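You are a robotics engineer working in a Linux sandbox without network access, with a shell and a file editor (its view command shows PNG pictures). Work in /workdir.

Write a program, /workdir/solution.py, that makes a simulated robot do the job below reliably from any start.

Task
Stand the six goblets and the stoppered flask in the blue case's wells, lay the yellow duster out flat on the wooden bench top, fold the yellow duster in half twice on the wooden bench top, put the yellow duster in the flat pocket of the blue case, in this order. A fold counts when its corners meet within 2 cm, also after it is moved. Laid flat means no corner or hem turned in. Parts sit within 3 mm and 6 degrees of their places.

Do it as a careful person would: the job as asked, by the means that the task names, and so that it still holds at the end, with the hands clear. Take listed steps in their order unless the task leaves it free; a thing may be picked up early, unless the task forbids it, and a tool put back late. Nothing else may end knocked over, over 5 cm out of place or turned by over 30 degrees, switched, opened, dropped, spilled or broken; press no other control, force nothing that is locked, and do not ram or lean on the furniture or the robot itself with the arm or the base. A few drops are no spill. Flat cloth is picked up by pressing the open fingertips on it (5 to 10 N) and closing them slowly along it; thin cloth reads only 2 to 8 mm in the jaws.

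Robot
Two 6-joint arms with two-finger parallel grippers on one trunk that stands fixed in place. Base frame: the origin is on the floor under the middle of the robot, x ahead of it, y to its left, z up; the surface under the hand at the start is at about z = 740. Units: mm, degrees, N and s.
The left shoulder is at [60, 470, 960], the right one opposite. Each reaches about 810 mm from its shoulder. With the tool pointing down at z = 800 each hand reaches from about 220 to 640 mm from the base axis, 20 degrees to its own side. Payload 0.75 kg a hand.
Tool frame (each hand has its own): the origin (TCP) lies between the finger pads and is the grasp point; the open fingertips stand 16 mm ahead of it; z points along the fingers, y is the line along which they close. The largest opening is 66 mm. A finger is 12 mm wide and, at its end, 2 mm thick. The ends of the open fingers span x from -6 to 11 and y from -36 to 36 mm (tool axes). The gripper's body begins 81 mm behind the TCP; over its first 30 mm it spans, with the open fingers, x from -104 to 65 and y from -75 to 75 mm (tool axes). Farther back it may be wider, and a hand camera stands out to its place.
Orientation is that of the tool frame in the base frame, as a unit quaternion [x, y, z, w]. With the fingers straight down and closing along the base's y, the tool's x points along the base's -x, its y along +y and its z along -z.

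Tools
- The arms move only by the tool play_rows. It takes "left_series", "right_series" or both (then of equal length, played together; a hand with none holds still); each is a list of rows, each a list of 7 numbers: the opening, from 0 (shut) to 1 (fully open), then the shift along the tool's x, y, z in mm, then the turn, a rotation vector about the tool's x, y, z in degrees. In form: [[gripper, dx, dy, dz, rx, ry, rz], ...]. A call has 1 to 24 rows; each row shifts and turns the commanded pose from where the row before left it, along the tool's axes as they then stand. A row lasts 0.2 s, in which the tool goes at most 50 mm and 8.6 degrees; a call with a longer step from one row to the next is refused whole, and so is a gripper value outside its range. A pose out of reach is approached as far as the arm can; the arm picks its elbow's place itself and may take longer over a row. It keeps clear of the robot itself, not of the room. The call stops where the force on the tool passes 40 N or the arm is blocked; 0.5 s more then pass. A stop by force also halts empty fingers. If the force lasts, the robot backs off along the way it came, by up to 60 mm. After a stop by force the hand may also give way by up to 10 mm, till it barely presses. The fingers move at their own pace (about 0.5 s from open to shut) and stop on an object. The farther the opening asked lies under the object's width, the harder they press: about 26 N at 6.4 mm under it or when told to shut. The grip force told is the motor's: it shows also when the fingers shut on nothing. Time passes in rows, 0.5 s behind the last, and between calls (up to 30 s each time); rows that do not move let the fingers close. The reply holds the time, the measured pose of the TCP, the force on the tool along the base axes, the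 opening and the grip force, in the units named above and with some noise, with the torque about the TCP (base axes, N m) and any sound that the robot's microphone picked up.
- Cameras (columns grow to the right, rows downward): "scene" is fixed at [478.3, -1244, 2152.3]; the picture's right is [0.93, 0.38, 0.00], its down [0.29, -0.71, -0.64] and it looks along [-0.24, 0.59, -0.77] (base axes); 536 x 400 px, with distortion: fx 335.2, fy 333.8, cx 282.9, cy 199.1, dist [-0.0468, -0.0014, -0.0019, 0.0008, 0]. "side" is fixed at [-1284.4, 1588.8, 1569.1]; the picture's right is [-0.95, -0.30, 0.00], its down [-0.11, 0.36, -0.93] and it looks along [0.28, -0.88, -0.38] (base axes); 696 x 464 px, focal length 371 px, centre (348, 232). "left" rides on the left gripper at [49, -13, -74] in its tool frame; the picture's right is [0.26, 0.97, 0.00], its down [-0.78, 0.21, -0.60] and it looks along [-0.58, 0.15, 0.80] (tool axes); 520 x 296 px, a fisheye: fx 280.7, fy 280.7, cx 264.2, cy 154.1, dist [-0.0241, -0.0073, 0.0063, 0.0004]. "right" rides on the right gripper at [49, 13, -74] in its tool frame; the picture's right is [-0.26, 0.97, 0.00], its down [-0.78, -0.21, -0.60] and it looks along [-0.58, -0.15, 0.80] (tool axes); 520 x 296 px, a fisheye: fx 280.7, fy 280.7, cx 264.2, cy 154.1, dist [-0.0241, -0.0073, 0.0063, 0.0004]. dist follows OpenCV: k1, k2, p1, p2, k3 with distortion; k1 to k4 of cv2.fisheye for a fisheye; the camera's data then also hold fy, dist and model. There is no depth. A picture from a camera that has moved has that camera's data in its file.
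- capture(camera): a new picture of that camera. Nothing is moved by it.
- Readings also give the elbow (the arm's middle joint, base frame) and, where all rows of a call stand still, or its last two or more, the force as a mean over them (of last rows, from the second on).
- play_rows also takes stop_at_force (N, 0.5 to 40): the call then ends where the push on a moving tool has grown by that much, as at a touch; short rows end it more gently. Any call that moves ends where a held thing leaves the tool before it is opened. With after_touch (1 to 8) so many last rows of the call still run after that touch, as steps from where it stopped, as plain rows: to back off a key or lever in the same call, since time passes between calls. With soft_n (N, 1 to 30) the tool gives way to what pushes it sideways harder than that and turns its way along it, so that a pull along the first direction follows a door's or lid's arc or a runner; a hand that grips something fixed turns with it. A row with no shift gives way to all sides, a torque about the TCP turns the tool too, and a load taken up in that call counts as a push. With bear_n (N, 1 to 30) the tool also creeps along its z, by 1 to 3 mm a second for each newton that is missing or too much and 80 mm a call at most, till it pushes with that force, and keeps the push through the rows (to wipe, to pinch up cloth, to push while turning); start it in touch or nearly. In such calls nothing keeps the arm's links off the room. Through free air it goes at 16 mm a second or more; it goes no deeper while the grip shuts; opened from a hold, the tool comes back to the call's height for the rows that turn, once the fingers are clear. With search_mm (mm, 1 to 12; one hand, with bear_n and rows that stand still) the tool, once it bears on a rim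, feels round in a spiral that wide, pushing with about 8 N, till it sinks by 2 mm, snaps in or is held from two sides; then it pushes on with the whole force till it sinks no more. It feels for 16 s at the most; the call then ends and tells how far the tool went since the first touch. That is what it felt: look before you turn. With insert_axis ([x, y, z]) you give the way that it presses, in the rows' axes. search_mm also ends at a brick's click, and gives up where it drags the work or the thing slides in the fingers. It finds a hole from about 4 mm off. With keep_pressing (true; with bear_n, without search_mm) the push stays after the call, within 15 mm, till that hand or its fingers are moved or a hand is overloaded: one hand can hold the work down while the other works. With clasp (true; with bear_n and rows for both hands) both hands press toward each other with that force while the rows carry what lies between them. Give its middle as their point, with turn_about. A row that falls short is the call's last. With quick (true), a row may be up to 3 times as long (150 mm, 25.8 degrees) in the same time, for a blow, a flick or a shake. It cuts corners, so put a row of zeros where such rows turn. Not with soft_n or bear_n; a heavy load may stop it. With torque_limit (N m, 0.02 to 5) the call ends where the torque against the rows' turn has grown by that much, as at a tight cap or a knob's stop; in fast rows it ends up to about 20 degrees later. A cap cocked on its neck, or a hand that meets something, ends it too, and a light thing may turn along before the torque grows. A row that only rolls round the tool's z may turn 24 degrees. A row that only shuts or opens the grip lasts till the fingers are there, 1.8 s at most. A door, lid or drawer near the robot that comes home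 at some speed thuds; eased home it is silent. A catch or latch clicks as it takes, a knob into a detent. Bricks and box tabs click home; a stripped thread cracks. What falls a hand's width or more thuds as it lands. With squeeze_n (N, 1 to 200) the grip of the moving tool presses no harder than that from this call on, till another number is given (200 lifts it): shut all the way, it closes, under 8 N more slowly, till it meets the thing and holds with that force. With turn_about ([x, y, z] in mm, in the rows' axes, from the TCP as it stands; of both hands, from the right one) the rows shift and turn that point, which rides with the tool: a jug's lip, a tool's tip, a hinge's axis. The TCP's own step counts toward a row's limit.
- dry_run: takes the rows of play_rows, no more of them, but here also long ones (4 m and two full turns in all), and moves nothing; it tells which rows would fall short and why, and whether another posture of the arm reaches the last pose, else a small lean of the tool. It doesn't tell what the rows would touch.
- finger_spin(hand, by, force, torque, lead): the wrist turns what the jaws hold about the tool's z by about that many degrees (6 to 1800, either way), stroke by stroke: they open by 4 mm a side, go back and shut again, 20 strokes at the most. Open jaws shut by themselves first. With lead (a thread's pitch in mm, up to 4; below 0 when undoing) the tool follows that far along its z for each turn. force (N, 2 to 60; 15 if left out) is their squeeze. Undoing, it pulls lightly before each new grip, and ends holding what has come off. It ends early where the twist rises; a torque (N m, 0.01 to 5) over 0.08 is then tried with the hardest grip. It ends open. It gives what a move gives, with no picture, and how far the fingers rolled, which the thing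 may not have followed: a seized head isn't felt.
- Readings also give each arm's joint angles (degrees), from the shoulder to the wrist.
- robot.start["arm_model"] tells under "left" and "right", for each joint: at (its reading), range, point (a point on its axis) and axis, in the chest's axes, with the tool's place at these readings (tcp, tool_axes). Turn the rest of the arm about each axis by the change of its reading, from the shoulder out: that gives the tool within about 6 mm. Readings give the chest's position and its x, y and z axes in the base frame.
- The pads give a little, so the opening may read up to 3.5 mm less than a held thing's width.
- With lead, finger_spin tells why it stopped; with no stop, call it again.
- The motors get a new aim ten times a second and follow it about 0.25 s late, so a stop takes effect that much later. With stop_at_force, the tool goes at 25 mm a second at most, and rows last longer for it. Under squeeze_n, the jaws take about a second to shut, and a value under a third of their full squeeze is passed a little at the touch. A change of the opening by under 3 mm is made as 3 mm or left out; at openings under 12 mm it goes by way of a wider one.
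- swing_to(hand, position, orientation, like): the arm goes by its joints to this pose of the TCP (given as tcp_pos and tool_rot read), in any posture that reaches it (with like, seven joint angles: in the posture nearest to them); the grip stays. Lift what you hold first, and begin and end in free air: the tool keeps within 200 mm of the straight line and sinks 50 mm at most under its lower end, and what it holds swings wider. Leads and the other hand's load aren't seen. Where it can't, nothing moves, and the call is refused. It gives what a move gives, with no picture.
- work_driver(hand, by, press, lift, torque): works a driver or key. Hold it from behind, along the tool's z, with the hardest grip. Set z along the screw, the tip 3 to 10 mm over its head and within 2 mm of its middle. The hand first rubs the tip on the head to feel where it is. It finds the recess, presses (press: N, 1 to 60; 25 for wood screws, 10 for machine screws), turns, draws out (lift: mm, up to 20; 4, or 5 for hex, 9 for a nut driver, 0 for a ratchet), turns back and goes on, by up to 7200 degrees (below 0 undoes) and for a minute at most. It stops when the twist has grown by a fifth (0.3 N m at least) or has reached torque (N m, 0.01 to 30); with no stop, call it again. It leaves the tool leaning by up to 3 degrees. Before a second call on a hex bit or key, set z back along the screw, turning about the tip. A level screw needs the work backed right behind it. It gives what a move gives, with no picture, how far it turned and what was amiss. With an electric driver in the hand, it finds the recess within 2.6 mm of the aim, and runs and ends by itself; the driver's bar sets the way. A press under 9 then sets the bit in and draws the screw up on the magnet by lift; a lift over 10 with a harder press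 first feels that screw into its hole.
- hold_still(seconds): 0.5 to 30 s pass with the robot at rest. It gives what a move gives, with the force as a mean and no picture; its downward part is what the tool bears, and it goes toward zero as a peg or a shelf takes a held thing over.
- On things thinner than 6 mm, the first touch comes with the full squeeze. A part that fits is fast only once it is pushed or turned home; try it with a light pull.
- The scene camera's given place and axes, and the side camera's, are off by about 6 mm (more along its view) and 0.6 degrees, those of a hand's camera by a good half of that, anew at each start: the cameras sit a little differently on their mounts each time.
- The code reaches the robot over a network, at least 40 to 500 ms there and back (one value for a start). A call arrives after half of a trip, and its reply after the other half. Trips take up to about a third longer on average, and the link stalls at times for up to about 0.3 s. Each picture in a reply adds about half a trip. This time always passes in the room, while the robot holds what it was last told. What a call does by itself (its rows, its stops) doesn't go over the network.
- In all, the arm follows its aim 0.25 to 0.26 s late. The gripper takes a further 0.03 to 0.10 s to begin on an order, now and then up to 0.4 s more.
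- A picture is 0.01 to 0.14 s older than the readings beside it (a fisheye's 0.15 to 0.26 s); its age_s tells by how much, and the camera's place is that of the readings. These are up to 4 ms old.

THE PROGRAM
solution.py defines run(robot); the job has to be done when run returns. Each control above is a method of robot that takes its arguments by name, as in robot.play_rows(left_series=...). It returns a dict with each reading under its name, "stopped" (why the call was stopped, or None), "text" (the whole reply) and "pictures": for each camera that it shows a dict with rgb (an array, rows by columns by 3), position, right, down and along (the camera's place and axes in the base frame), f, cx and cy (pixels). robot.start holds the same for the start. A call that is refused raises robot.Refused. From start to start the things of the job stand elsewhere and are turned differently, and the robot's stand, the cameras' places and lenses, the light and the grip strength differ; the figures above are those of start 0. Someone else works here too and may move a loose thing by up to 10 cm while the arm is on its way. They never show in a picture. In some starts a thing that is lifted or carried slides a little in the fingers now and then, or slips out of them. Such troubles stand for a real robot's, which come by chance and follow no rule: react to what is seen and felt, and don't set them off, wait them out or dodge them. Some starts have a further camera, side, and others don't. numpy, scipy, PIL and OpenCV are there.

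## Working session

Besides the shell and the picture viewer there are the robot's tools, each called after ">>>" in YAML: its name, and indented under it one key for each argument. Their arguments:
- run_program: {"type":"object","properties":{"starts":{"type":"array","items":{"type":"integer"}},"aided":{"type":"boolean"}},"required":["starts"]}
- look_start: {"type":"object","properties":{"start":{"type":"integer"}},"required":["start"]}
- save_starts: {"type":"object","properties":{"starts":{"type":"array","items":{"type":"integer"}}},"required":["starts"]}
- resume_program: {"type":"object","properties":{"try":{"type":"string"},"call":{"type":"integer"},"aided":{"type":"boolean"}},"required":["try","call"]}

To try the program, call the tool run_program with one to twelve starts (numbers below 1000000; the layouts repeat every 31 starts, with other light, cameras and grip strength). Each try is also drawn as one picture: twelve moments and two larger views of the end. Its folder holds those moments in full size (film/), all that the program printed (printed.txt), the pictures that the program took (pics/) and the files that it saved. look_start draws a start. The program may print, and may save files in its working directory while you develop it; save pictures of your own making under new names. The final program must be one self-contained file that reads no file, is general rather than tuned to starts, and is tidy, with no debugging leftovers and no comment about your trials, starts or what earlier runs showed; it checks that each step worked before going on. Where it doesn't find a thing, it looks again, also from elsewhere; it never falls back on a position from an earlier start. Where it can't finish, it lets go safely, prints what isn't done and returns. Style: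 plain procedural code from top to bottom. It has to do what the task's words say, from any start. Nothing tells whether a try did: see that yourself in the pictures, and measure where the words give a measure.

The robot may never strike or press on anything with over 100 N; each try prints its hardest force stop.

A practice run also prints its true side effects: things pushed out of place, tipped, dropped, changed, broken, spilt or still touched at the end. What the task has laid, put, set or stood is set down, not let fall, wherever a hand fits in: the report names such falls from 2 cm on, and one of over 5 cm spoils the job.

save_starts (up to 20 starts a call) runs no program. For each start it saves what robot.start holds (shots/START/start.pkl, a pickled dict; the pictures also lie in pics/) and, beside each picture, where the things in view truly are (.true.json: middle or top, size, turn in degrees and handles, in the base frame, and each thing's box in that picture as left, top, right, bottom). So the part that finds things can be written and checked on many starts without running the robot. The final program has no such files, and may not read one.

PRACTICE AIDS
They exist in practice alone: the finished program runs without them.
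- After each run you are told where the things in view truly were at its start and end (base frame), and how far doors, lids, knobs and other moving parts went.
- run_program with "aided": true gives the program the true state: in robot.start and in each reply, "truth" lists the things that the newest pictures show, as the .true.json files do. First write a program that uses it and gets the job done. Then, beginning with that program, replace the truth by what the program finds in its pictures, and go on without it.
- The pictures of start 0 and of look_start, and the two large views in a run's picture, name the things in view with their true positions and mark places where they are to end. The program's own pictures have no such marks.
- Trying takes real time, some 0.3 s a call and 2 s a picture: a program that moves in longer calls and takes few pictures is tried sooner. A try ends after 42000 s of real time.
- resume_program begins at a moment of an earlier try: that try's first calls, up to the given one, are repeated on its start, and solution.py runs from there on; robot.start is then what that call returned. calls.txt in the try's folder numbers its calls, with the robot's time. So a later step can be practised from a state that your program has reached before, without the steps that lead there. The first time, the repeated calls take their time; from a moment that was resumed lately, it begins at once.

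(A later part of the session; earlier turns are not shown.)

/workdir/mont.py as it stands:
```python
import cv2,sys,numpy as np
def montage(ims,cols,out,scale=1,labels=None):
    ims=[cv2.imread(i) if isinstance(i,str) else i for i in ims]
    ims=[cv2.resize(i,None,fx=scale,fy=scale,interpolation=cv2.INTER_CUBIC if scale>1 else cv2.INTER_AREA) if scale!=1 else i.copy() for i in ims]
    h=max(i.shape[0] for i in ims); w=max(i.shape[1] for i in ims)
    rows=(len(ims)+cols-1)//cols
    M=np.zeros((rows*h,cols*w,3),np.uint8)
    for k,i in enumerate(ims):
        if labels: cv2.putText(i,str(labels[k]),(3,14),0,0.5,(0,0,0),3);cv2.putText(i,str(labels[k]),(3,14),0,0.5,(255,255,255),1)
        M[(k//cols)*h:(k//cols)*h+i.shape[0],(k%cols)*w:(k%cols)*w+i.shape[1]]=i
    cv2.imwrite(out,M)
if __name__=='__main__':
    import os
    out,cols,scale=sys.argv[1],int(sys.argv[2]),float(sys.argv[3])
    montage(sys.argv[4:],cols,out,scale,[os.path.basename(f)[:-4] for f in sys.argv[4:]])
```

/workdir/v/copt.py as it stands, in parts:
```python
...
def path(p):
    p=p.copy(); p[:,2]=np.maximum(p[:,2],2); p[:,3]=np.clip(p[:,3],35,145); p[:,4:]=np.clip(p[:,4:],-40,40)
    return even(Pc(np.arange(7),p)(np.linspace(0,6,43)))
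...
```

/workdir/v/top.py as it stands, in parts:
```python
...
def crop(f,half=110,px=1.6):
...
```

View /workdir/v/o.png

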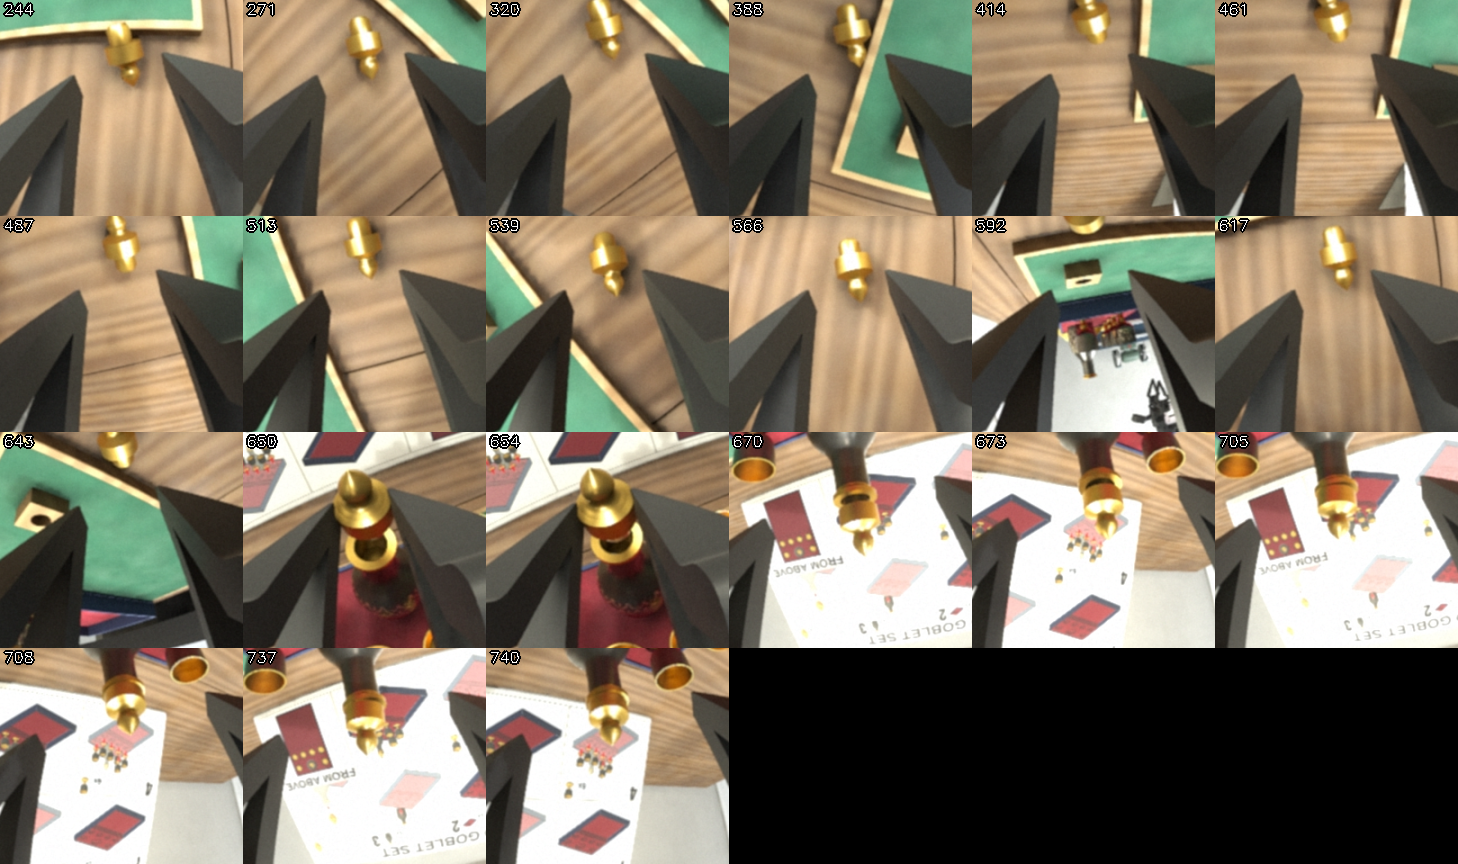

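```bash
cd /workdir && awk 'NR>=225 && NR<=310 {printf "%s:%s%s ", $1,$2,substr($4,1,1)}' runs/103_start219/calls.txt; echo; ls runs/103_start219/film; grep -l "take stopper" runs/0[6-9]*_start{2,33,64,95,126,157}/log.txt runs/10*/log.txt 2>/dev/null | while read f; do echo "$f $(grep -c 'take stopper' $f)"; done | tr '\n' ' '
```

```text
225:394.4p 226:394.5c 227:397.0p 228:397.8p 229:397.9c 230:400.4p 231:401.2p 232:401.3c 233:406.9p 234:407.7p 235:407.8c 236:410.0p 237:411.0p 238:412.2p 239:413.4p 240:414.8p 241:418.9p 242:419.0c 243:421.2p 244:421.3c 245:423.8p 246:423.9c 247:426.6p 248:426.7c 249:448.6p 250:448.7c 251:451.0p 252:451.1c 253:453.6p 254:453.7c 255:456.4p 256:456.4c 257:459.1p 258:459.2c 259:461.7p 260:461.8c 261:464.5p 262:464.6c 263:466.6p 264:466.8c 265:470.4p 266:470.5c 267:473.0p 268:473.1c 269:485.4p 270:486.2p 271:486.3c 272:488.8p 273:489.6p 274:489.7c 275:492.2p 276:493.0p 277:493.1c 278:498.8p 279:499.6p 280:499.7c 281:501.9p 282:502.9p 283:504.1p 284:505.7p 285:507.4p 286:511.2p 287:511.3c 288:513.4p 289:513.5c 290:516.0p 291:516.0c 292:518.7p 293:518.8c 294:539.8p 295:539.9c 296:542.2p 297:542.3c 298:544.8p 299:544.9c 300:547.5p 301:547.6c 302:549.9p 303:550.0c 304:552.5p 305:552.6c 306:556.3p 307:556.4c 308:558.4p 309:558.5c 310:561.2p 
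00_0s.png
01_39s.png
02_81s.png
03_107s.png
04_167s.png
05_243s.png
06_349s.png
07_499s.png
08_771s.png
09_900s.png
10_1058s.png
11_1234s.png
runs/079_start2/log.txt 1 runs/082_start2/log.txt 1 runs/099_start126/log.txt 3 runs/100_start156/log.txt 1 runs/100_start157/log.txt 1 runs/100_start158/log.txt 2 runs/100_start160/log.txt 1 runs/100_start161/log.txt 1 runs/100_start163/log.txt 3 runs/100_start164/log.txt 1 runs/100_start165/log.txt 1 runs/100_start166/log.txt 1 runs/102_start130/log.txt 1 runs/102_start200/log.txt 2 runs/102_start202/log.txt 1 runs/102_start204/log.txt 2 runs/102_start206/log.txt 1 runs/102_start208/log.txt 2 runs/102_start209/log.txt 1 runs/102_start211/log.txt 1 runs/102_start3/log.txt 1 runs/102_start66/log.txt 1 runs/102_start72/log.txt 1 
```

```bash
cd /workdir && cat src/f_fold.py | grep -v "^ *dev_" | sed 's/  #DEV//' | cut -c1-170
```

```text
# ---------------------------------------------------------------- folding

# As LAYING, for cloth that hangs doubled.
HALF_LAYING = np.array([(0, 138), (24, 114), (60, 86), (104, 48), (130, 18), (144, 8)])
GAIN = 5.0                       # the half that comes to lie on top reaches so much farther there
CREEP = {"left": 0.0, "right": 1.5}      # of the fingertips, forward, as they press


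def resurvey(points, share):
    """Map the duster again; it has to cover about this share of its full size."""
    shape = survey(points)
    if shape is None or not 0.86 * share < shape["area"] / DUSTER ** 2 < 1.17 * share:
        raise Trouble("the duster does not lie as it should")
    return shape


def lengthwise(frame):
    """The heading of the frame's near and far sides."""
    return heading(frame[3] + frame[2] - frame[0] - frame[1])


def middle_pinch(hand, spot, inward):
    """A pinch just inside a side hem, with its pleat across that hem; None if out of reach."""
    poses = (pinch_pose(hand, spot + inset * inward, heading(inward) + off)
             for off, inset in product((0, -5, 5, -10, 10), (16 - 2 * SIDE[hand], 22, 30, 12)))
    return next((T for T in poses if T is not None), None)


def hems_beside(hand, inward):
    """How far the near and the far hem lie from a hand's fingertips, by its own camera; nan where it cannot tell."""
    view, reaches = snap(hand), []
    view["tag"] = "hems"; view["dots"] = []
    score, (r, g, _) = yellowness_on_bench(view), np.moveaxis(cv2.blur(view["image"], (3, 3)), -1, 0)
    score[(r < 85) | (score < 1) & (r < 1.1 * g)] = np.nan       # neither cloth nor wood
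    ahead, aside = np.meshgrid(np.arange(-6, 150, 3.0), np.arange(50, 190.0), indexing="ij")
    for side in (-1, 1):
        outward = toward(heading(inward) + 90 * side * SIDE[hand])
        grid = np.r_[tip_of(hand)[:2], BENCH + 1] + ahead[..., None] * np.r_[inward, 0] + aside[..., None] * outward
        seen = sample(score, project(view, grid), np.nan)
        edge = (seen[:, :-6] > 1) & (seen[:, 3:-3] < 1) & (seen[:, 6:] < 1) & (grid[:, :-6, 0] > BENCH_EDGE + 7)
        along, off = ahead[edge.any(1), 0], (aside[:, :-6] * edge).max(1)[edge.any(1)] + 0.5
        view["dots"] += list(np.r_[tip_of(hand)[:2], BENCH + 1] + along[:, None] * np.r_[inward, 0] + off[:, None] * outward)
        near = np.abs(off - np.percentile((aside * (seen > 1)).max(1), 90)) < 12
        if np.sum(near) < 8:
            reaches.append(np.nan)
            continue
        slope = np.polyfit(along[near], off[near], 1)[0] * min(np.ptp(along[near]) / 120, 1) ** 2
        reaches.append(np.median((off - slope * along)[near]))
    return np.array(reaches)


def aim_at_middle(hand, T, inward, size):
    """Look from just above the pinch T, and shift it till the cloth reaches equally far on both its sides."""
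    go(hand, raised(hand, T, 150), grip=FULL)
    go(hand, raised(hand, T, 85), rest=2)
    near, far = hems_beside(hand, inward)
    forward, tip = toward(heading(inward) + 90 * SIDE[hand])[:2], carry(T, FINGERTIP)[:2]
    halves = [half for half in (far - size / 2, size / 2 - near) if not np.isnan(half)]
    shift = np.mean(halves) + (tip_of(hand)[:2] - tip) @ forward - CREEP[hand] if halves else 0.0
    shift += ARM[hand].get("aim beyond", 0)
    poses = (pinch_pose(hand, tip + np.clip(shift, -16, 16) * forward + deeper * inward, stance(T)[3] + off)
             for off, deeper in product((0, -5, 5, -10), (0, 4, -4, 8)))
    return next((P for P in poses if P is not None), None)


def folding_place(yaw):
    """Where the flat duster's middle is to lie for the right hand to reach the middle of its right hem."""
    for daring, (aside, margin), x in product(range(WORLD["daring"], 7, 2), ((56, 25), (46, 15)), range(395, 305, -5)):
        WORLD["daring"] = daring
        if pinch_pose("right", (x + margin, board_side() + aside), yaw) is not None:
            return np.array([x, board_side() + aside]) + 122 * toward(yaw)[:2]
    raise Trouble("the right hand cannot reach the bench beside the case")


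def take_middles(shape):
    """Slide the flat duster to where both hands reach it, and pinch the middles of its side hems.

    Returns how far its far hem lies to the left of its near one."""
    yaw = 86
    goal = folding_place(yaw)
    for count in range(8):
        WORLD["daring"] = min(WORLD["daring"] + 2 * (count > 2), 6)
        frame = frame_of(shape)
        frame = np.roll(frame, -int(np.argmin([abs(wrapped(heading(frame[k - 1] - frame[k]) - yaw)) for k in range(4)])), 0)
        whole = frame[[0, 3], 0].min() > BENCH_EDGE - 5
        size, ahead = sides_of(frame)[[0, 2]].mean() if whole else DUSTER - 3, unit(frame[1] + frame[2] - frame[0] - frame[3])
        leftward = unit(frame[2] - frame[1] + whole * (frame[3] - frame[0]))
        skew, poses = 0.6 * DUSTER * ahead @ leftward, {}
        for hand, corner in (("right", frame[1]), ("left", frame[2])):
            poses[hand] = middle_pinch(hand, corner - size / 2 * ahead, -SIDE[hand] * leftward)
        for hand in ("right", "left"):
            if all(T is not None for T in poses.values()):
                poses[hand] = aim_at_middle(hand, poses[hand], -SIDE[hand] * leftward, size)
        if all(T is not None for T in poses.values()):
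            press_on("right", poses["right"])        # so that the other pinch does not shift the cloth under it
            if not (pinch("left", poses["left"]) and gather("right", poses["right"])):
                raise Trouble("a pinch missed")
            return skew
        park("right")
        slide(shape, goal - frame.mean(0), yaw - lengthwise(frame))
        shape = resurvey(box_round(goal, 330), 0.95)
    raise Trouble("the flat duster could not be slid within both hands' reach")


def check_halves(skew, slack):
    """Lift the pinched duster like a tent and see whether its corners would meet; if not, set it down again.

    Returns how far to the left the upper half would come to lie."""
    start = {hand: tool(hand) for hand in ARM}
    forward = np.array([max(335 - min(tip_of(hand)[0] for hand in ARM), 0), 0, 0])
    lead({hand: [raised(hand, shifted(T, forward), height) for height in (20, 40)] for hand, T in start.items()}, speed=12, rest=3)
    leftward = unit((tip_of("left") - tip_of("right"))[:2])
    excess = {hand: np.diff(hems_beside(hand, -SIDE[hand] * leftward))[0] + GAIN for hand in ARM}
    skew += 0.55 * np.nan_to_num(excess["right"] - excess["left"])
    if any(np.hypot((more - 3) / 9.5, (skew - 1.5) / 11) > 1 + slack / 10 for more in excess.values()):
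        for hand, more in excess.items():
            ARM[hand]["aim beyond"] = np.clip(ARM[hand].get("aim beyond", 0) + np.clip(np.nan_to_num(more - 3) / 4, -3, 3), -6, 6)
        ahead = np.array([leftward[1], -leftward[0], 0])
        lead({hand: [shifted(T, forward + 4 * UP - 38 * ahead)] for hand, T in start.items()}, speed=12)
        middle = (tip_of("left") + tip_of("right"))[:2] / 2
        let_go(list(ARM))
        park("right")
        drag(middle + 85 * ahead[:2], 130 * ahead[:2], across=True)
        raise Trouble("its halves came out unequal")
    return skew


def first_fold(shape, slack):
    """Lift the duster by its middle line till both halves hang together, and lay them down."""
    skew = check_halves(take_middles(shape), slack)
    WORLD["folds"] = [90]
    lead({hand: [raised(hand, tool(hand), 110)] for hand in ARM}, speed=14)
    span, drift = length(tip_of("left") - tip_of("right")), np.clip(4 * skew, 0, 32)
    sweep([(436, 170, drift)], span - 5)
    span = stretch() - 10
    # Drawn down a little sideways, the upper half comes to lie that way on the lower one.
    sweep([(436 - ahead, height, drift * (1 - ahead / HALF_LAYING[-1, 0])) for ahead, height in HALF_LAYING], span, speed=14)
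    let_go(list(ARM))
    park("right")
    strip = resurvey(box_round((360, board_side() + 180), 300), 0.5)
    frame = frame_of(strip)
    if max(*(sides_of(frame) - np.tile([DUSTER / 2 + 6, DUSTER + 11.5], 2)), *(dents_of(strip, frame)[1:3] - 13)) > slack:
        raise Trouble("the corners do not meet after the first fold")
    return strip


def bench_end():
    """How far to the left the bench reaches: there the colour of its wood ends."""
    for y in (520, 620, 420) if "bench end" not in WORLD else ():
        go("left", overhead(box_round((420, y), 300), 90), grip=FULL, rest=2)
        view = snap("left")
        r, _, b = np.moveaxis(view["image"] + 8, -1, 0)
        warmth = np.where(ARM["left"]["fingers"] | grown(yellowness(view) > 0.6, 3), np.nan, np.log(r / b))
        warmth = sample(warmth.astype(np.float32), project(view, level_grid(280, 520, y - 150, y + 250, BENCH, 1.0)), np.nan)
        steps = np.ma.masked_invalid(cv2.blur(warmth[:, :-8] - warmth[:, 8:], (5, 1)))
        step = np.where(steps.count(0) > 60, np.ma.median(steps, 0).filled(0), 0)
        if step.max() > 0.1 and steps.count(0)[max(step.argmax() - 6, 0):step.argmax() + 7].min() > 60:
            WORLD["bench end"] = y - 146.0 + step.argmax()
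            break
    if "bench end" not in WORLD:
        raise Trouble("the bench's left end was not found")
    return WORLD["bench end"]


def sloping(spot, height, lean, yaw=0.0):
    """The left hand's pose with its fingers leaning to the left (or right) and closing in that plane."""
    R = turn(2, yaw) @ turn(0, lean) @ aimed(0)
    return pose(np.array([spot[0], spot[1], BENCH + height]) - R @ FINGERTIP, R)


def from_outside(spot, height, yaw=0.0):
    """The left hand's pose for reaching in over the bench's end, as level as the arm can hold it."""
    poses = [sloping(spot, height, -lean, yaw) for lean in range(56, 30, -4)]
    return next((T for T in poses if reachable("left", shifted(T, (0, 45, 0)))), poses[-1])


def felt_end():
    """Where the left fingertips meet the bench's end; the camera may see it some millimetres off."""
    if "felt end" not in WORLD:
        T = from_outside((390, bench_end() + 16), -14)
        go("left", shifted(T, (0, 20, 90)), grip=0)
        move("left", T, speed=20)
        play({"left": still_rows("left", 14)}, bear_n=2, insert_axis=(-T[1, :3]).tolist())
        WORLD["felt end"] = np.clip(tip_of("left")[1] - 1, bench_end() - 12, bench_end() + 12)
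        trace("left", line(tool("left"), T) + line(T, shifted(T, (0, 20, 90))))
    return WORLD["felt end"]


def slide_to_end(shape, share, size, overhang):
    """Draw the folded duster, `size` long, along the bench till its left side sticks out over the bench's end."""
    for count in range(9):
        frame = frame_of(shape)
        along = toward(lengthwise(frame))[:2]
        if frame[:, 1].max() > bench_end():      # what droops looks shorter than it is
            frame[2:] += (size - (frame[2:].mean(0) - frame[:2].mean(0)) @ along) * along
        end = frame[2:].mean(0)
        shift, swivel = np.array([np.clip(end[0], 345, 395), bench_end() + overhang]) - end, 90 - lengthwise(frame)
        if max(abs(shift[1]), abs(swivel)) < max(5, 3.5 + 0.7 * count) and abs(shift[0]) < 15:
            return frame
        if shift[1] > 150:
            shift = shift * min(1, 170 / length(shift), (shift[1] - 40) / shift[1])
        arm = -58 * along if shift[1] > 0 else -(size - 40) * along
        lost = np.array([0, -4 * (-12 < shift[1] < -4)])        # of a short stroke back, in the joints' friction
        drag(end + arm, shift + lost + turn(2, swivel)[:2, :2] @ arm - arm, swivel, across=True)
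        shape = resurvey(frame + shift, share)
    raise Trouble("the folded duster could not be slid to the bench's end")


def clamp_end(shape, share, inset):
    """Slide the folded duster to the bench's end, and clamp what sticks out `inset` from its far corner.

    The lower finger comes up under the cloth, which may droop, and stays there while the jaws shut."""
    size = min(sides_of(frame_of(shape))[[1, 3]].mean(), DUSTER if share > 0.3 else DUSTER / 2 + 8)
    end = felt_end()
    for overhang in (23, 18, 27, 21) if share > 0.3 else (28, 23, 26, 21):
        frame = slide_to_end(shape, share, size, overhang)
        outward = np.r_[unit(frame[2] - frame[1]), 0]
        yaw = heading(outward) - 90
        spot = frame[2] + inset * unit(frame[3] - frame[2])
        T = from_outside(spot + (end + 2 - spot[1]) * outward[:2], 1, yaw)
        widths, upper = np.linspace(FULL, 0, 8), T[:3, 1] * np.sign(T[2, 1])
        closing = [shifted(T, width / 2 * upper) for width in widths]
        low = shifted(closing[0], 1.5 * outward + (12 - FULL * upper[2]) * UP)
        before = shifted(low, 55 * outward + 12 * UP)
        go("left", shifted(before, 110 * UP), grip=FULL)
        trace("left", line(tool("left"), before) + line(before, low, 14) + line(low, closing[0], 12), rest=1)
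        trace("left", closing, grips=widths, rest=3)
        if holds_cloth("left") and ARM["left"]["width"] < 2.5 + 1.4 / share:       # thicker cloth is bunched
            return frame, stance(T)[4]
        unclamp()
        drag(frame[:2].mean(0) + 40 * outward[:2], -60 * outward[:2], across=True)
        shape = resurvey(frame - 60 * outward[:2], share)
    raise Trouble("the clamp at the bench's end missed")


def unclamp():
    set_grip("left", 16)
    T = tool("left")
    trace("left", line(T, shifted(T, -45 * T[:3, 2]), 9))
    lead({"left": [raised("left", tool("left"), 60)]})


def checked_square(square, slack):
    """Layers that do not lie on one another make a side of the twice folded duster too long or short, or notch a corner."""
    frame = frame_of(square)
    if max(*np.abs(sides_of(frame) - DUSTER / 2), *dents_of(square, frame)) > 10 + slack:
        raise Trouble("the corners do not meet after the second fold")
    return square


def check_top(square):
    """A corner of the upper half that has flopped over leaves the outline whole, but shows in the shading."""
    go("left", overhead(square["outline"][::20], 135), grip=FULL, rest=2)
    view, (x, y) = snap("left"), square["middle"]
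    grid = level_grid(x - 46, x + 47, y - 46, y + 47, BENCH + 1, 1.0)
    light = np.where(ARM["left"]["fingers"], np.nan, np.log(view["image"][..., 1] + 8)).astype(np.float32)
    light = sample(light, project(view, grid), np.nan)
    edges = np.abs(cv2.GaussianBlur(light, (0, 0), 2) - cv2.GaussianBlur(light, (0, 0), 4)) > 0.024
    if edges.mean() > 0.06:
        # Next time the clamp is to be nearer to that corner.
        WORLD["clamp inset"] = np.clip(WORLD["clamp inset"] + 6 * np.sign(edges[:46, :20].sum() - edges[46:, :20].sum()), 50, 74)
        raise Trouble("a corner has flopped over in the second fold")


def second_fold(strip, slack):
    """Clamp one end of the strip and carry it over to the other end, corners onto corners."""
    frame, lean = clamp_end(strip, 0.5, WORLD.setdefault("clamp inset", 62))
    way, tip = unit(frame[1] + 3.5 * unit(frame[0] - frame[1]) - frame[2]), tip_of("left")[:2]
    beyond = 23.2 + 0.3 * (tip - frame[2]) @ way        # the drooping end is seen less surely than its usual length is known
    yaw, reach = heading(way) + 90, ((frame[1] - tip) @ way - beyond) / 2 - (felt_end() - bench_end())
    lead({"left": [sloping(tip + reach * (1 - np.cos(k * np.pi)) * way, 4 + 4 * k + 0.88 * reach * np.sin(k * np.pi) ** (0.9 + 1.5 * k),
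                           (50 + lean) * k - lean, yaw) for k in np.linspace(0, 1, 29)[1:]]}, speed=30, rest=1)
    unclamp()
    WORLD["folds"] = [90, 0]
    square = resurvey(box_round(frame.mean(0) + 70 * way, 190), 0.25)
    check_top(square)
    return checked_square(square, slack)
```

```bash
cd /workdir && python3 v/top.py 105 103_start212:8,7,5,4,2,1 103_start218:8,7,5,4,2,1 103_start214:8,7,5,4,2,1 103_start215:8,7,5,4,2,1
```

```text
(no output)
```

View /workdir/v/o.png

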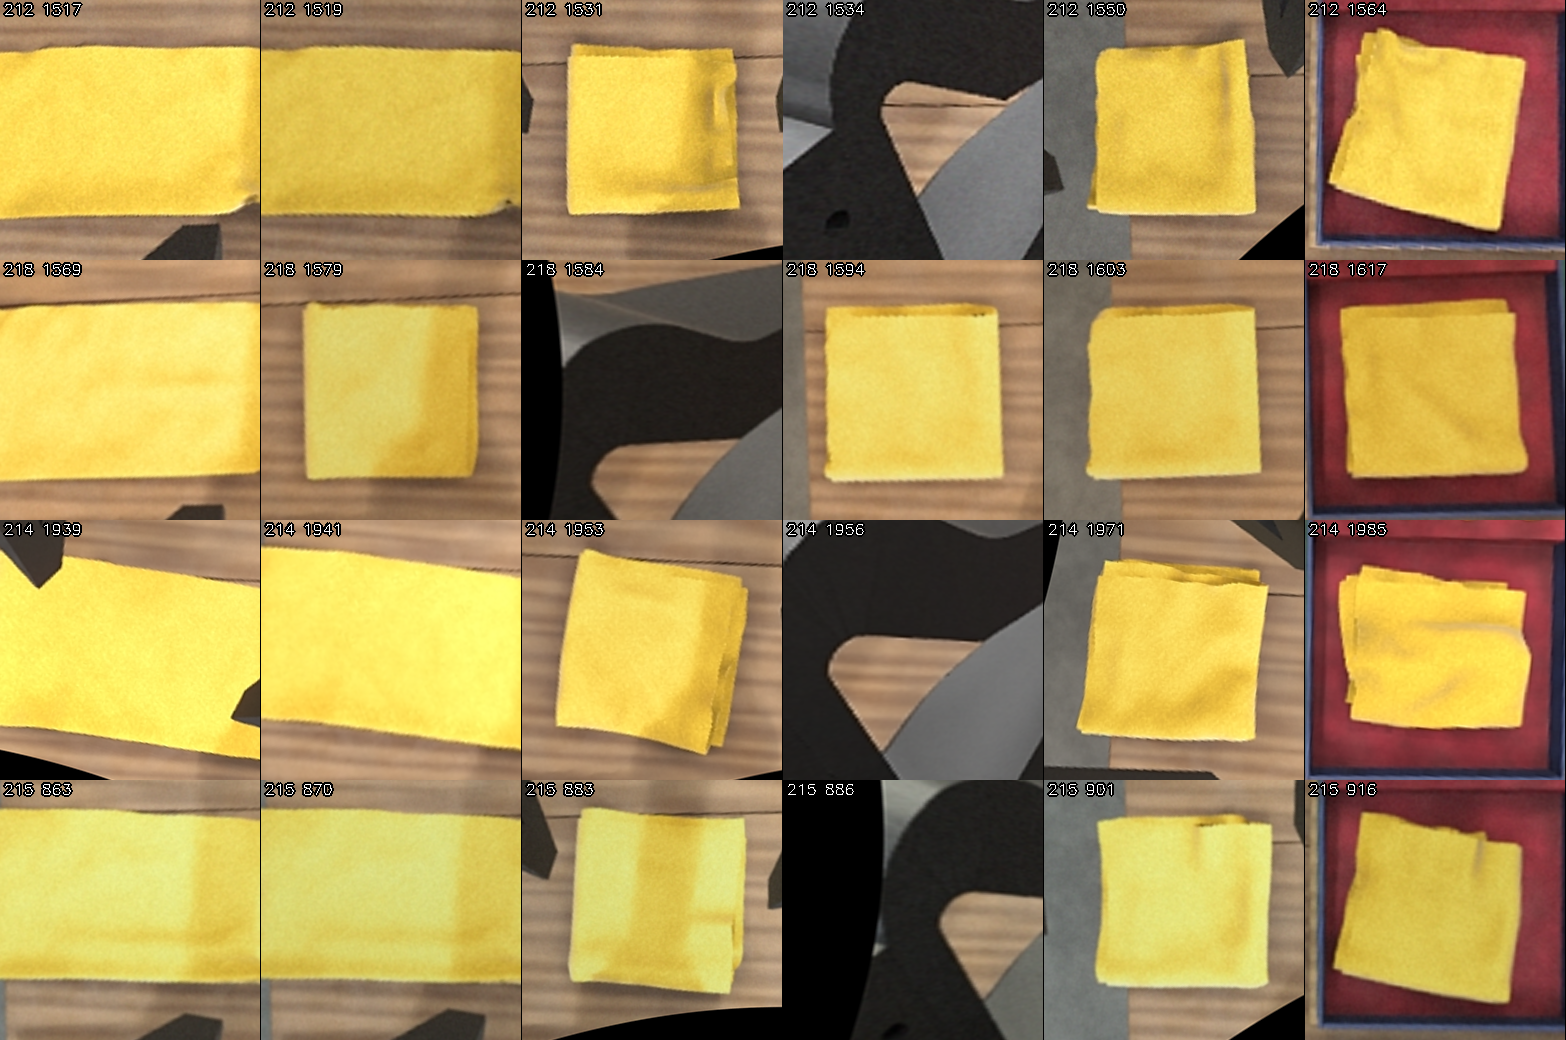

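```bash
cd /workdir && python3 - <<'E'
import glob,os,json,numpy as np,cv2,sys
sys.path.insert(0,'.'); sys.path.insert(0,'v')
from mont import montage
from top import crop
ims=[];lab=[]
for s,ns in ((218,(17,16,15,14,13,12,11,10)),(212,(17,16,15,14,13,12,11,10))):
    fs=sorted(glob.glob(f'runs/103_start{s}/pics/*_left.png'),key=lambda f:int(os.path.basename(f).split('_')[0]))
    for n in ns:
        ims.append(crop(fs[-n],190,1.0)); lab.append(f"{s} {os.path.basename(fs[-n])[:-9]}")
montage(ims,4,'v/o.png',1,lab)
E
```

```text
(no output)
```

View /workdir/v/o.png

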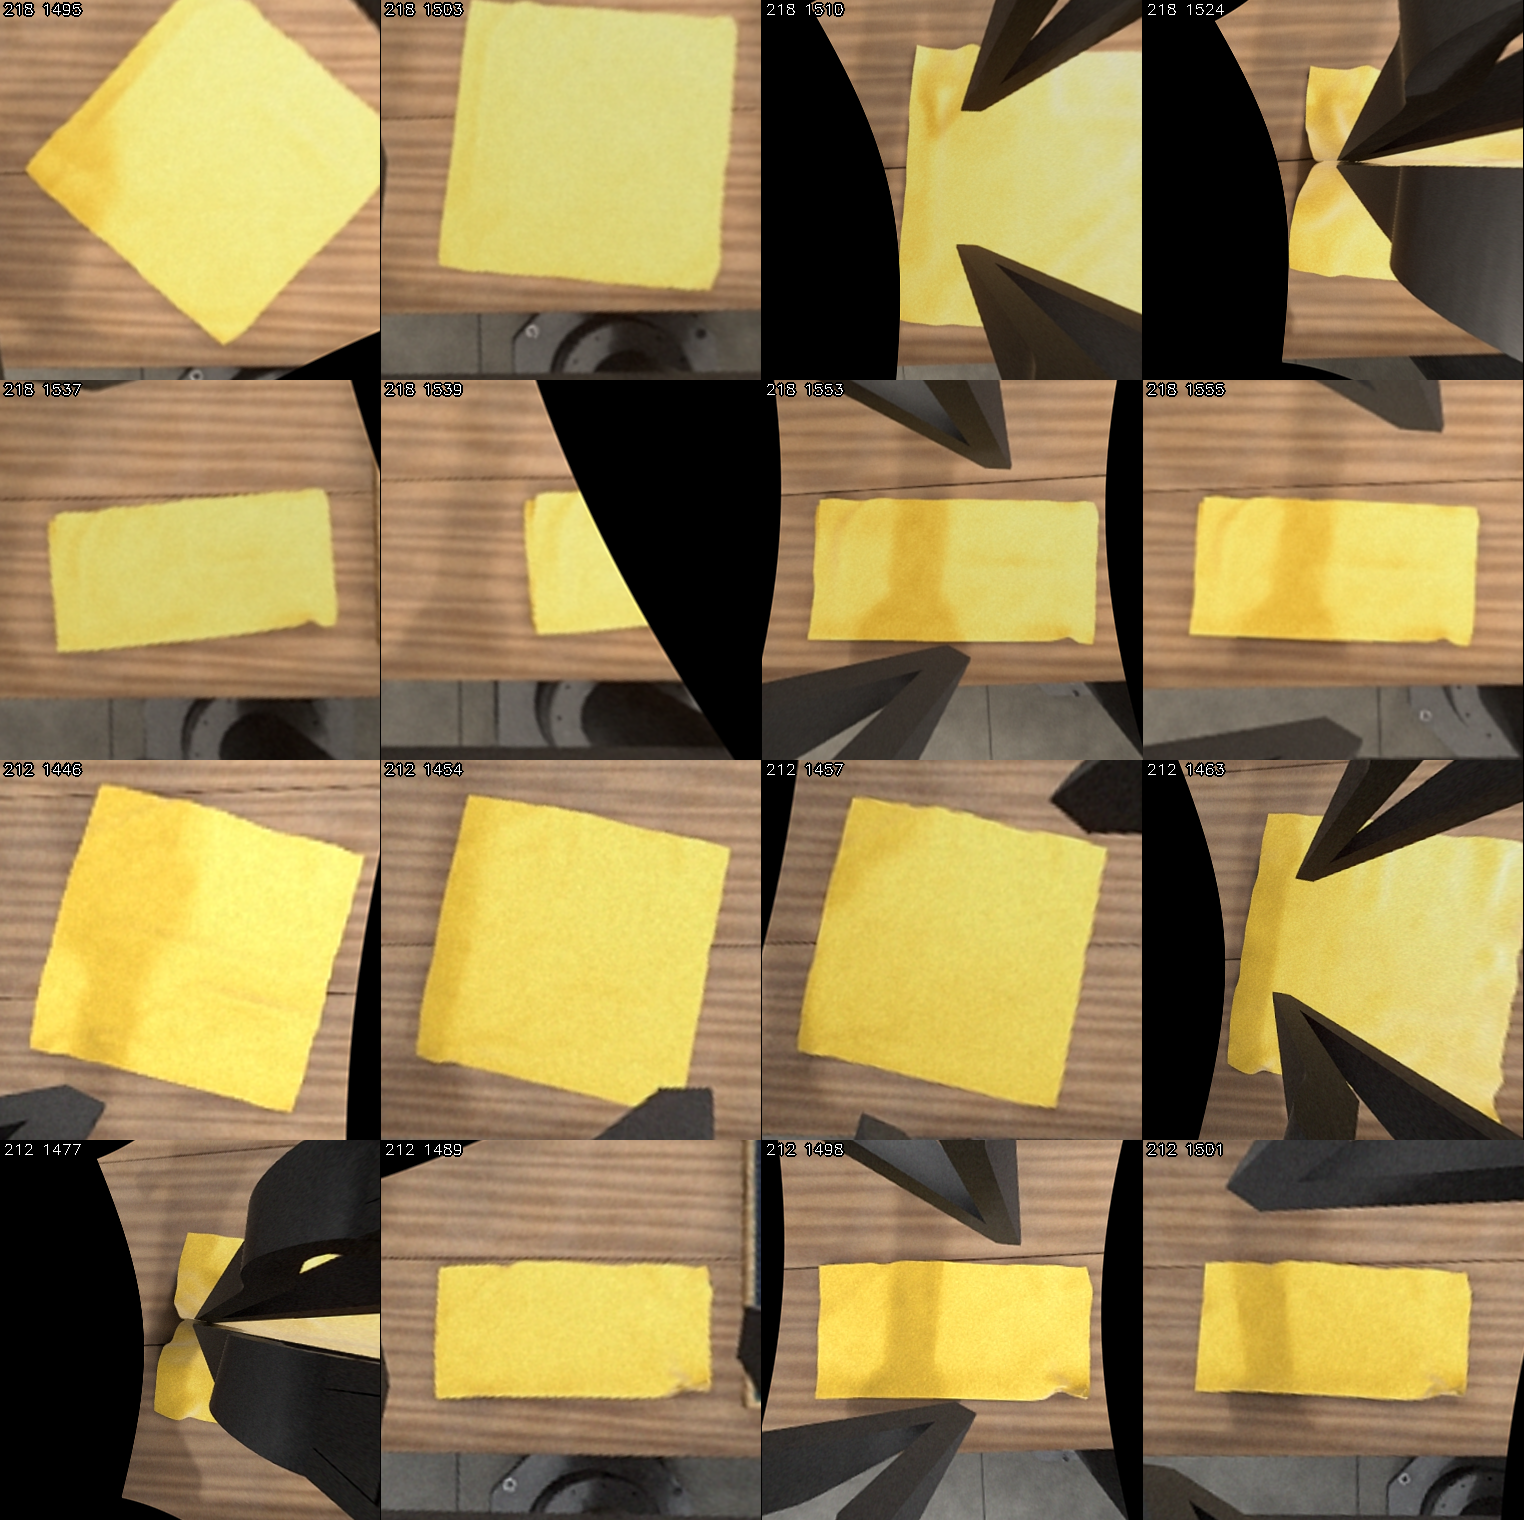

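```bash
cd /workdir && cat src/f_flat.py | grep -v "#DEV" | cut -c1-170
```

```text
# ---------------------------------------------------------------- laying the duster out

# Where the hanging duster's lowest corner is to be for each hand to reach it from below.
CORNER_PLACE = {"left": np.array([380.0, -15.0, 1095.0]), "right": np.array([380.0, 80.0, 1110.0])}
FULL_DROP = 275.0                # of the lowest corner under the hand, at least, when that holds the opposite one
INSET = np.array([64.0, 32.0])   # of a pinch along and from a hem: nearer to the corner, its crease would curl that

# How far the hands are ahead of the lower hem, and how high, while hanging cloth comes to lie on the bench.
LAYING = np.array([(0, 258), (37, 226), (86, 188), (158, 122), (218, 58), (242, 30), (290, 22)])


def take_heap(shape, attempt):
    """Pinch the cloth well inside the place that stands out farthest; after a miss, nearer to its middle."""
    for count in range(4):
        way = shape["outline"][np.argmax(np.linalg.norm(shape["outline"] - shape["middle"], axis=1))] - shape["middle"]
        best = shape["middle"] + max(length(way) - 80 - 20 * count, 0) * unit(way)
        spots = map_points(np.argwhere(shape["patch"])[::53])
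        spots = spots[np.argsort([length(spot - best) + 4 * max(26 - depth_in(shape, spot), 0) for spot in spots])]
        poses = (pinch_pose("left", spot, nearest_yaw("left", spot, heading(way) + twist + 45 * attempt + 70 * count))
                 for spot, twist in product(spots[spots[:, 0] > BENCH_EDGE + 22], (0, 45, 90)))
        T = next((T for T in poses if T is not None), None)
        if T is None:
            raise Trouble("the duster lies out of reach")
        if pinch("left", T):
            return
        let_go(["left"])
        shape = find_duster()
    raise Trouble("the pinches missed")


def open_square(shape, crease):
    """Undo the second fold, which runs along `crease`: lift the upper half, and draw the strip out on the bench."""
    for _ in range(3):
        yaw = nearest_yaw("left", free_middle(), crease)
        T = pinch_pose("left", shape["middle"], yaw)
        if T is None or shape["area"] > 0.31 * DUSTER ** 2 or sides_of(frame_of(shape)).max() > 0.7 * DUSTER:
            break
        if pinch("left", T):
            lead({"left": [raised("left", T, 250)]})
            lead({"left": [leaning("left", free_middle() + (ahead - 130) * toward(crease + 90)[:2], height, yaw)
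                           for ahead, height in [(0, 270), *(0.85 * LAYING)]]})
        let_go(["left"])
        shape = find_duster()
    return shape


def take_upper_layer(strip):
    """Pinch the once folded duster on its middle line, where the lower layer lies flat and so stays behind."""
    frame = frame_of(strip)
    along = unit(max(frame[1] - frame[0], frame[2] - frame[1], key=length))
    spots = [strip["middle"] + side * off * along for off in (70, 50, 30, 0) for side in (1, -1)]
    poses = (pinch_pose("left", spot, nearest_yaw("left", spot, heading(along) + 90)) for spot in spots if depth_in(strip, spot) > 55)
    T = next((T for T in poses if T is not None), None)
    return T is not None and pinch("left", T)


def take_duster(shape, attempt):
    """Get the duster to hang open from the left hand, undoing the folds that it has been given."""
    folds, WORLD["folds"] = WORLD["folds"], []
    if len(folds) > 1:
        shape = open_square(shape, folds[1])
    if not (folds and take_upper_layer(shape)):
        take_heap(shape, attempt)


def swing_paths(hand, T, q):
    """Paths that bring this hand from T, under the other one, to its side with the cloth between them; or None."""
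    other, apart = OTHER[hand], tip_of(OTHER[hand]) - carry(T, FINGERTIP)
    span, y = length(apart) - 20, board_side() + 30
    lower = wheel(T, held_at(hand, (320, y) if hand == "right" else (350, y + span), 400, -90 * SIDE[hand]))
    yaws = (-50, np.interp(span, (200, 300), (0, -90))) if other == "left" else (60, 90)
    roll, upper = stance(tool(other))[5] if other == "right" else 0, []
    for P, k in zip(lower, np.linspace(0, 1, len(lower) + 1)[1:]):
        tip = carry(P, FINGERTIP) + span * unit((1 - k) * unit(apart) + k * SIDE[other] * np.array([0.1, 1, 0]))
        held = held_at(other, tip[:2], min(tip[2], tip_of(other)[2]) - BENCH, np.interp(k, (0, 1), yaws))
        upper.append(rolled(held, (1 - k) * roll))
    paths = {hand: joint_path(hand, lower, q), other: None if any(P is None for P in upper) else joint_path(other, upper)}
    return None if None in paths.values() else paths


def facing(hand, hold, normal, asides, tilts):
    """Poses that come at a place of hanging cloth from below with a finger on each face, and how awkward each is."""
    for aside, tilt in product(asides, tilts):
        yaw = bearing(hand, hold) - SIDE[hand] * aside
        x, y, z = aimed(yaw, tilt).T @ normal
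        for roll in {wrapped(2 * heading((y, -x))) / 2 + flip for flip in (0, 180, -180)}:
            if abs(roll) < 125:
                yield 40 * abs(z) - tilt / 2 + abs(roll) / 4 + abs(aside - 50) / 5, tool_at(hold, yaw, tilt, roll)


def corner_grips(hand, tip, hems):
    hold = tip + 28 * unit(unit(hems[0] + hems[1]) + 0.7 * UP)
    return [(cost, T, FULL) for cost, T in facing(hand, hold, unit(np.cross(*hems)), (40, 50, 60), range(150, 99, -10))]


def leeway(T, opening, sheet):
    """By how much fingers that come to T miss the cloth, with the part at their tips between them and the rest outside."""
    x, y, z = np.moveaxis(carry(inverse(T), sheet.reshape(-1, 3)).reshape(sheet.shape) - FINGERTIP, -1, 0)
    own = np.abs(HEM - HEM[(x * x + y * y / 4 + z * z).min(0).argmin()]) < 45
    beside = np.maximum(np.maximum(0.44 * z - 6 - x, x - 6 + 0.25 * z), z)
    room = np.where(own, opening / 2 - np.abs(y), np.abs(y) - opening / 2 - np.clip(2 - 0.38 * z, 2, 27))
    return min(np.maximum(room, beside).min(), 18 - np.hypot(x, z + 10)[:, own].min(), 14)


def hem_grips(hand, tip, outlines, top):
    """Grips on one hem of the hanging duster, a hand's width from its lowest corner."""
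    fits, grips = fit_cone(outlines, tip, top), []
    sheets = fits[:, None] + np.arange(0, 61, 12)[:, None, None] * unit(top - fits)[:, None]
    for k in np.flatnonzero((np.abs(HEM) > 65) & (np.abs(HEM) < 115)):
        hem, up = fits[0], unit(top - fits[0, k])
        normal, seen = unit(np.cross(hem[k + 1] - hem[k - 1], up)), min(backing(hem[k], outlines, tip), 3)
        for aside in (-6, 0, 6) if seen > 1 else ():
            poses = facing(hand, hem[k] + 27 * up + aside * normal, normal, (25, 40, 55, 70), range(160, 109, -10))
            for (cost, T), opening in product(poses, (36, 52)):
                room = np.mean([leeway(T, opening, sheet) for sheet in sheets])
                if room > 2:
                    grips.append((cost / 8 - room - 3 * seen + abs(abs(HEM[k]) - 95) / 8, T, opening))
    return grips


def clamp_plan(hand, grips):
    """For the best of these grips that the arm can make: its opening, the way there, and the swing after it."""
    for _, T, opening in sorted(grips, key=lambda grip: grip[0]):
        before = shifted(T, -100 * T[:3, 2])
        path = joint_path(hand, wheel(tool(hand), before) + line(before, T, 14))
        if path and min(q[4] for q in path) > 15 and clearance(hand, before, FULL) > 20:
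            swing = swing_paths(hand, T, path[-1])
            if swing:
                return opening, path, swing
    return None


def take_lowest(hand, by_corner, by_hem=False):
    """With the duster hanging from the other hand, clamp its lowest corner or a hem beside it, and bring the hands level.

    Tells whether the clamp is on a hem."""
    other, place = OTHER[hand], CORNER_PLACE[hand]
    top = place + (325 if by_corner else 260) * UP
    lead({other: [raised(other, tool(other), max(BENCH + 380 - tip_of(other)[2], 0))]}, speed=28)
    for attempt in range(5):
        top[2], twist = min(top[2], 1440), (0, 30, -30)[attempt % 3]
        poses = (held_at(other, top[:2], top[2] - BENCH - lower, -50 * SIDE[other] + twist) for lower in range(0, 120, 15))
        T = next((T for T in poses if T is not None), None)
        lead({other: [rolled(T, 2 * twist if other == "right" else 0)]}, speed=25, rest=8)
        corner = lowest_corner(hand, tip_of(other), place[2], FULL_DROP if by_corner and attempt < 3 else 60)
        if not corner:
            top[2] += 40 * (-1) ** attempt
            continue
        tip, hems, outlines = corner
        by_hem = by_hem and attempt < 3
        plan = clamp_plan(hand, hem_grips(hand, tip, outlines, tip_of(other)) if by_hem else corner_grips(hand, tip, hems))
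        if not plan:
            top += np.clip(place - tip, -60, 60)
            continue
        opening, way, swing = plan
        set_grip(hand, opening)
        if not follow({hand: way}, rest=2) and clamp(hand):
            if follow(swing) or not all(map(holds_cloth, ARM)):
                raise Trouble("the hands could not be brought level")
            return by_hem
        set_grip(hand, opening)
        follow({hand: way[::-1]})
    raise Trouble("the hanging duster's lowest corner was missed")


def trailing_corner(shape):
    """The right angle that fits the draped duster's near end: misfit, heading of its hem toward the right hand, and tip."""
    points = shape["outline"][~shape["doubtful"] & (shape["outline"][:, 0] > BENCH_EDGE + 6)]
    points, fits = points[np.linalg.norm(points - points[np.argmin(points @ toward(-15)[:2])], axis=1) < 110], []
    for angle in range(-93, -20, 3):
        local = points @ turn(2, angle)[:2, :2]
        fits.append(((local - local.min(0)).min(1).mean(), angle, turn(2, angle)[:2, :2] @ local.min(0)))
    return min(fits, key=lambda fit: fit[0])


def take_third_corner(span):
    """The duster hangs doubled between opposite corners: draw it onto the bench over the near edge, and move the left
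    hand to the upper of the two corners that trail. Tells whether it holds there."""
    y = board_side() + 45
    stations = [(200, 300, 225, 300), (200, 150, 225, 150), (300, 135, 330, 125), (400, 60, 490, 45)]
    lead({"right": [held_at("right", (x, y), height, 85) for x, height, _, _ in stations],
          "left": [held_at("left", (far, y + np.sqrt((span - 12) ** 2 - (far - x) ** 2)), height, -90)
                   for x, _, far, height in stations]}, speed=22)
    let_go(["left"], rise=110)
    lead({"right": [held_at("right", (428, y - 30), 70, 85, 48)]})     # this takes up the hem's slack and makes room
    for inset in (INSET, INSET + 14):
        shape = shape_from(glance(box_round((BENCH_EDGE + 95, y + 165), 210), twist=45))
        if shape is None or shape["doubtful"].mean() > 0.9:
            return False
        misfit, angle, tip = trailing_corner(shape)
        spot = tip + turn(2, angle)[:2, :2] @ inset
        poses = (pinch_pose("left", spot, angle + off, tilt) for off, tilt in product((0, -7, 7, 14), (0, 8, 14, 20)))
        T = next((T for T in poses if T is not None
                  and min(hands_apart("left", raised("left", T, up)) for up in range(0, 180, 34)) > 18), None)
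        if misfit > 5 or T is None or depth_in(shape, spot) < 22 or spot[0] < BENCH_EDGE + 25:
            return False
        if pinch("left", T):
            return True
        let_go(["left"], rise=110)
    return False


def held_line(span, x, height, aside=0.0):
    """The poses of both hands `span` apart; the nearer they are, the more the right one leans out of the way."""
    y = board_side() + np.interp(x, (300, 550), (55, 42)) + aside
    return {"right": held_at("right", (x, y), height, 88, np.interp(span, (125, 165), (58, 34)) if span < 225 else 10),
            "left": held_at("left", (x, y + span), height, -90)}


def sweep(stations, span, speed=20.0):
    """Lead the held hem through stations (x, height, and perhaps a shift to the left) in one smooth move."""
    lines = [held_line(span, *station) for station in stations]
    lead({hand: [poses[hand] for poses in lines] for hand in ARM}, speed)


def hang():
    """Lift the duster clear of the bench with both hands and draw it taut; returns the span."""
    span = max(length(tip_of("left") - tip_of("right")) - 15, 135)
    sweep([(340, 200), (340, 330)], span)
    return stretch()


def lay_flat():
    """Hang the duster by the two held corners and draw it down flat toward the robot."""
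    span = length(tip_of("left") - tip_of("right"))
    start = next((x for x in range(540, 400, -4) if all(held_line(span, x, h)["right"] is not None for h in (300, 258))), 400)
    sweep([(start, 300)], span)
    play({hand: still_rows(hand, 4) for hand in ARM})
    sweep([(max(start - ahead, 225), height) for ahead, height in LAYING], span)
    let_go(list(ARM))


def spread(shape, attempt):
    """Hand over hand, get hold of two neighbouring corners, and lay the duster out by them.

    Held by a corner and by a hem beside the opposite one, it hangs doubled with a third corner standing out alone."""
    take_duster(shape, attempt)
    take_lowest("right", False)
    by_hem, spans = True, []
    for _ in range(7):
        let_go(["left"], rise=40)
        park("left")
        if take_lowest("left", True, by_hem):
            if take_third_corner(stretch()) and 0.58 * DUSTER < hang() < 0.9 * DUSTER:
                lay_flat()
                return park("right")
            by_hem = False       # from this hold it would hang the same way again
        else:
            spans.append(length(tip_of("left") - tip_of("right")))
            if len(spans) > 1 and max(spans[-2:]) < 0.81 * DUSTER:
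                raise Trouble("it keeps hanging doubled")
            let_go(["right"], rise=40)
            park("right")
            take_lowest("right", True)
            by_hem = True
    raise Trouble("no two neighbouring corners were found")


def sides_of(frame):
    return np.linalg.norm(np.roll(frame, -1, 0) - frame, axis=1)


def dents_of(shape, frame):
    """How far the outline stays short of each corner of its frame."""
    return np.array([np.linalg.norm(shape["outline"] - corner, axis=1).min() for corner in frame])


def lies_flat(shape, slack=0.0):
    """Whether the outline is a full square, with no corner or hem missing."""
    frame = frame_of(shape)
    hollow = max(cv2.pointPolygonTest(frame.astype(np.float32), tuple(point), True) for point in shape["outline"][::4])
    return (shape["area"] > 0.955 * DUSTER ** 2 - 150 * slack and sides_of(frame).min() > DUSTER - 11 - slack / 2
            and max(dents_of(shape, frame).max(), hollow) < 7.5 + slack)


def full_square(shape):
    """The square of the duster's size that holds its outline and touches most of it: its middle and its axes."""
    points, fits = shape["outline"][::3], []
    for angle in range(90):
        axes = turn(2, angle)[:2, :2]
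        local = points @ axes
        for middle in product(*zip(local.min(0) + DUSTER / 2, local.max(0) - DUSTER / 2)):
            inside = DUSTER / 2 - np.abs(local - middle).max(1)
            fits.append((np.exp(-(inside / 3) ** 2).sum() - np.sum(inside < -8), axes @ middle, axes))
    return max(fits, key=lambda fit: fit[0])[1:]


def tuck_of(shape, count):
    """The middle of the duster's full square, the way from there to the largest part that is tucked under, its depth,
    and how far from the middle it ends."""
    middle, axes = full_square(shape)
    rim = box_round((0, 0), DUSTER) @ axes.T
    lack = np.array([max(-depth_in(shape, middle + point), 0) for point in rim])
    if lack.max() < 7:
        return middle, axes @ toward(90 * count + 45)[:2], 0, 0.68 * DUSTER
    part = (np.linalg.norm(rim - rim[lack.argmax()], axis=1) < 190) & (lack > 0.3 * lack.max())
    folds = shape["outline"][cdist(middle + rim[part], shape["outline"]).argmin(1)] - middle
    way = unit(lack[part] @ (rim[part] - folds))
    return middle, way, lack.max(), np.min((2 * folds - rim[part]) @ way)


def scrape(shape, way, end):
    """Let what is turned in hang over the bench's near edge, and draw it back so that the edge unfolds it."""
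    middle, axes = full_square(shape)
    home = np.array([BENCH_EDGE + 12 + np.max((shape["outline"] - middle) @ way), board_side() + 250])
    for _ in range(4):
        swivel = np.clip(wrapped(180 - heading(way)), -60, 60)
        if abs(swivel) < 20 and middle[0] < home[0] + 45:
            break
        slide(shape, home + (abs(swivel) > 59) * np.array([60, 0]) - middle, swivel)
        shape = survey(box_round(home, 340))
        if shape is None:
            return
        before, (middle, axes) = heading(axes[:, 0]), full_square(shape)
        way = turn(2, swivel + wrapped(4 * (heading(axes[:, 0]) - before - swivel)) / 4)[:2, :2] @ way
    reach, held = DUSTER / 2 * np.abs(way @ axes).sum(), max(end - 82, -100)
    out = reach - held - 28
    back = max(out - np.interp(reach, (0.55 * DUSTER, 0.7 * DUSTER), (30, 100)), 30)     # what then hangs cannot pull the rest down
    spot, edge = middle + held * way, np.array([BENCH_EDGE + 28, np.clip(middle[1], home[1] - 40, home[1] + 120)])
    if drag(spot, edge - spot, wrapped(180 - heading(way)), opening=44, back=back):
        drag(edge + (back + held + reach / 2, 0), np.array([out - back + 30, 0]))


def iron(shape):
    """Draw the duster along the bench, away from whatever is tucked under, till it lies flat or gets no better."""
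    areas, pulls = [], []
    while shape is not None and shape["area"] > 0.62 * DUSTER ** 2 and not lies_flat(shape, min(0.4 * len(areas), 2)):
        areas.append(shape["area"])
        if len(areas) > 14 or len(areas) > 7 and max(areas[-7:]) < max(areas[:-7]) + 400:
            break
        middle, way, depth, end = tuck_of(shape, len(areas))
        if end > -35 and sum(way @ pulled > 0.75 and areas[-1] < area + 1000 for pulled, area in pulls) > 1:
            scrape(shape, way, end)
            pulls, middle = [], free_middle()
        else:
            stroke = -np.clip(2.2 * depth + 25, 70, 165) * way
            low = (BENCH_EDGE - 10, board_side() + 15) - shape["outline"].min(0)
            high = (680, board_side() + 570) - shape["outline"].max(0)
            shift = np.clip(stroke, low, high)
            if shift @ unit(stroke) < min(0.7 * length(stroke), 70):       # too near the bench's edge or the board
                shift = np.clip(-1.2 * stroke, low, high)
            pulls.append((way, areas[-1]))
            slide(shape, shift, 0)
            middle = middle + shift
        shape = survey(box_round(middle, 340))
    return shape


def find_duster():
    """Map the duster wherever it lies on the bench."""
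    for offset in ((30, 0), (220, 50), (30, 250), (30, -280)):
        shape = survey(box_round(free_middle() + offset, 380))
        if shape is not None:
            return shape
    raise Trouble("the duster was not found on the bench")
```

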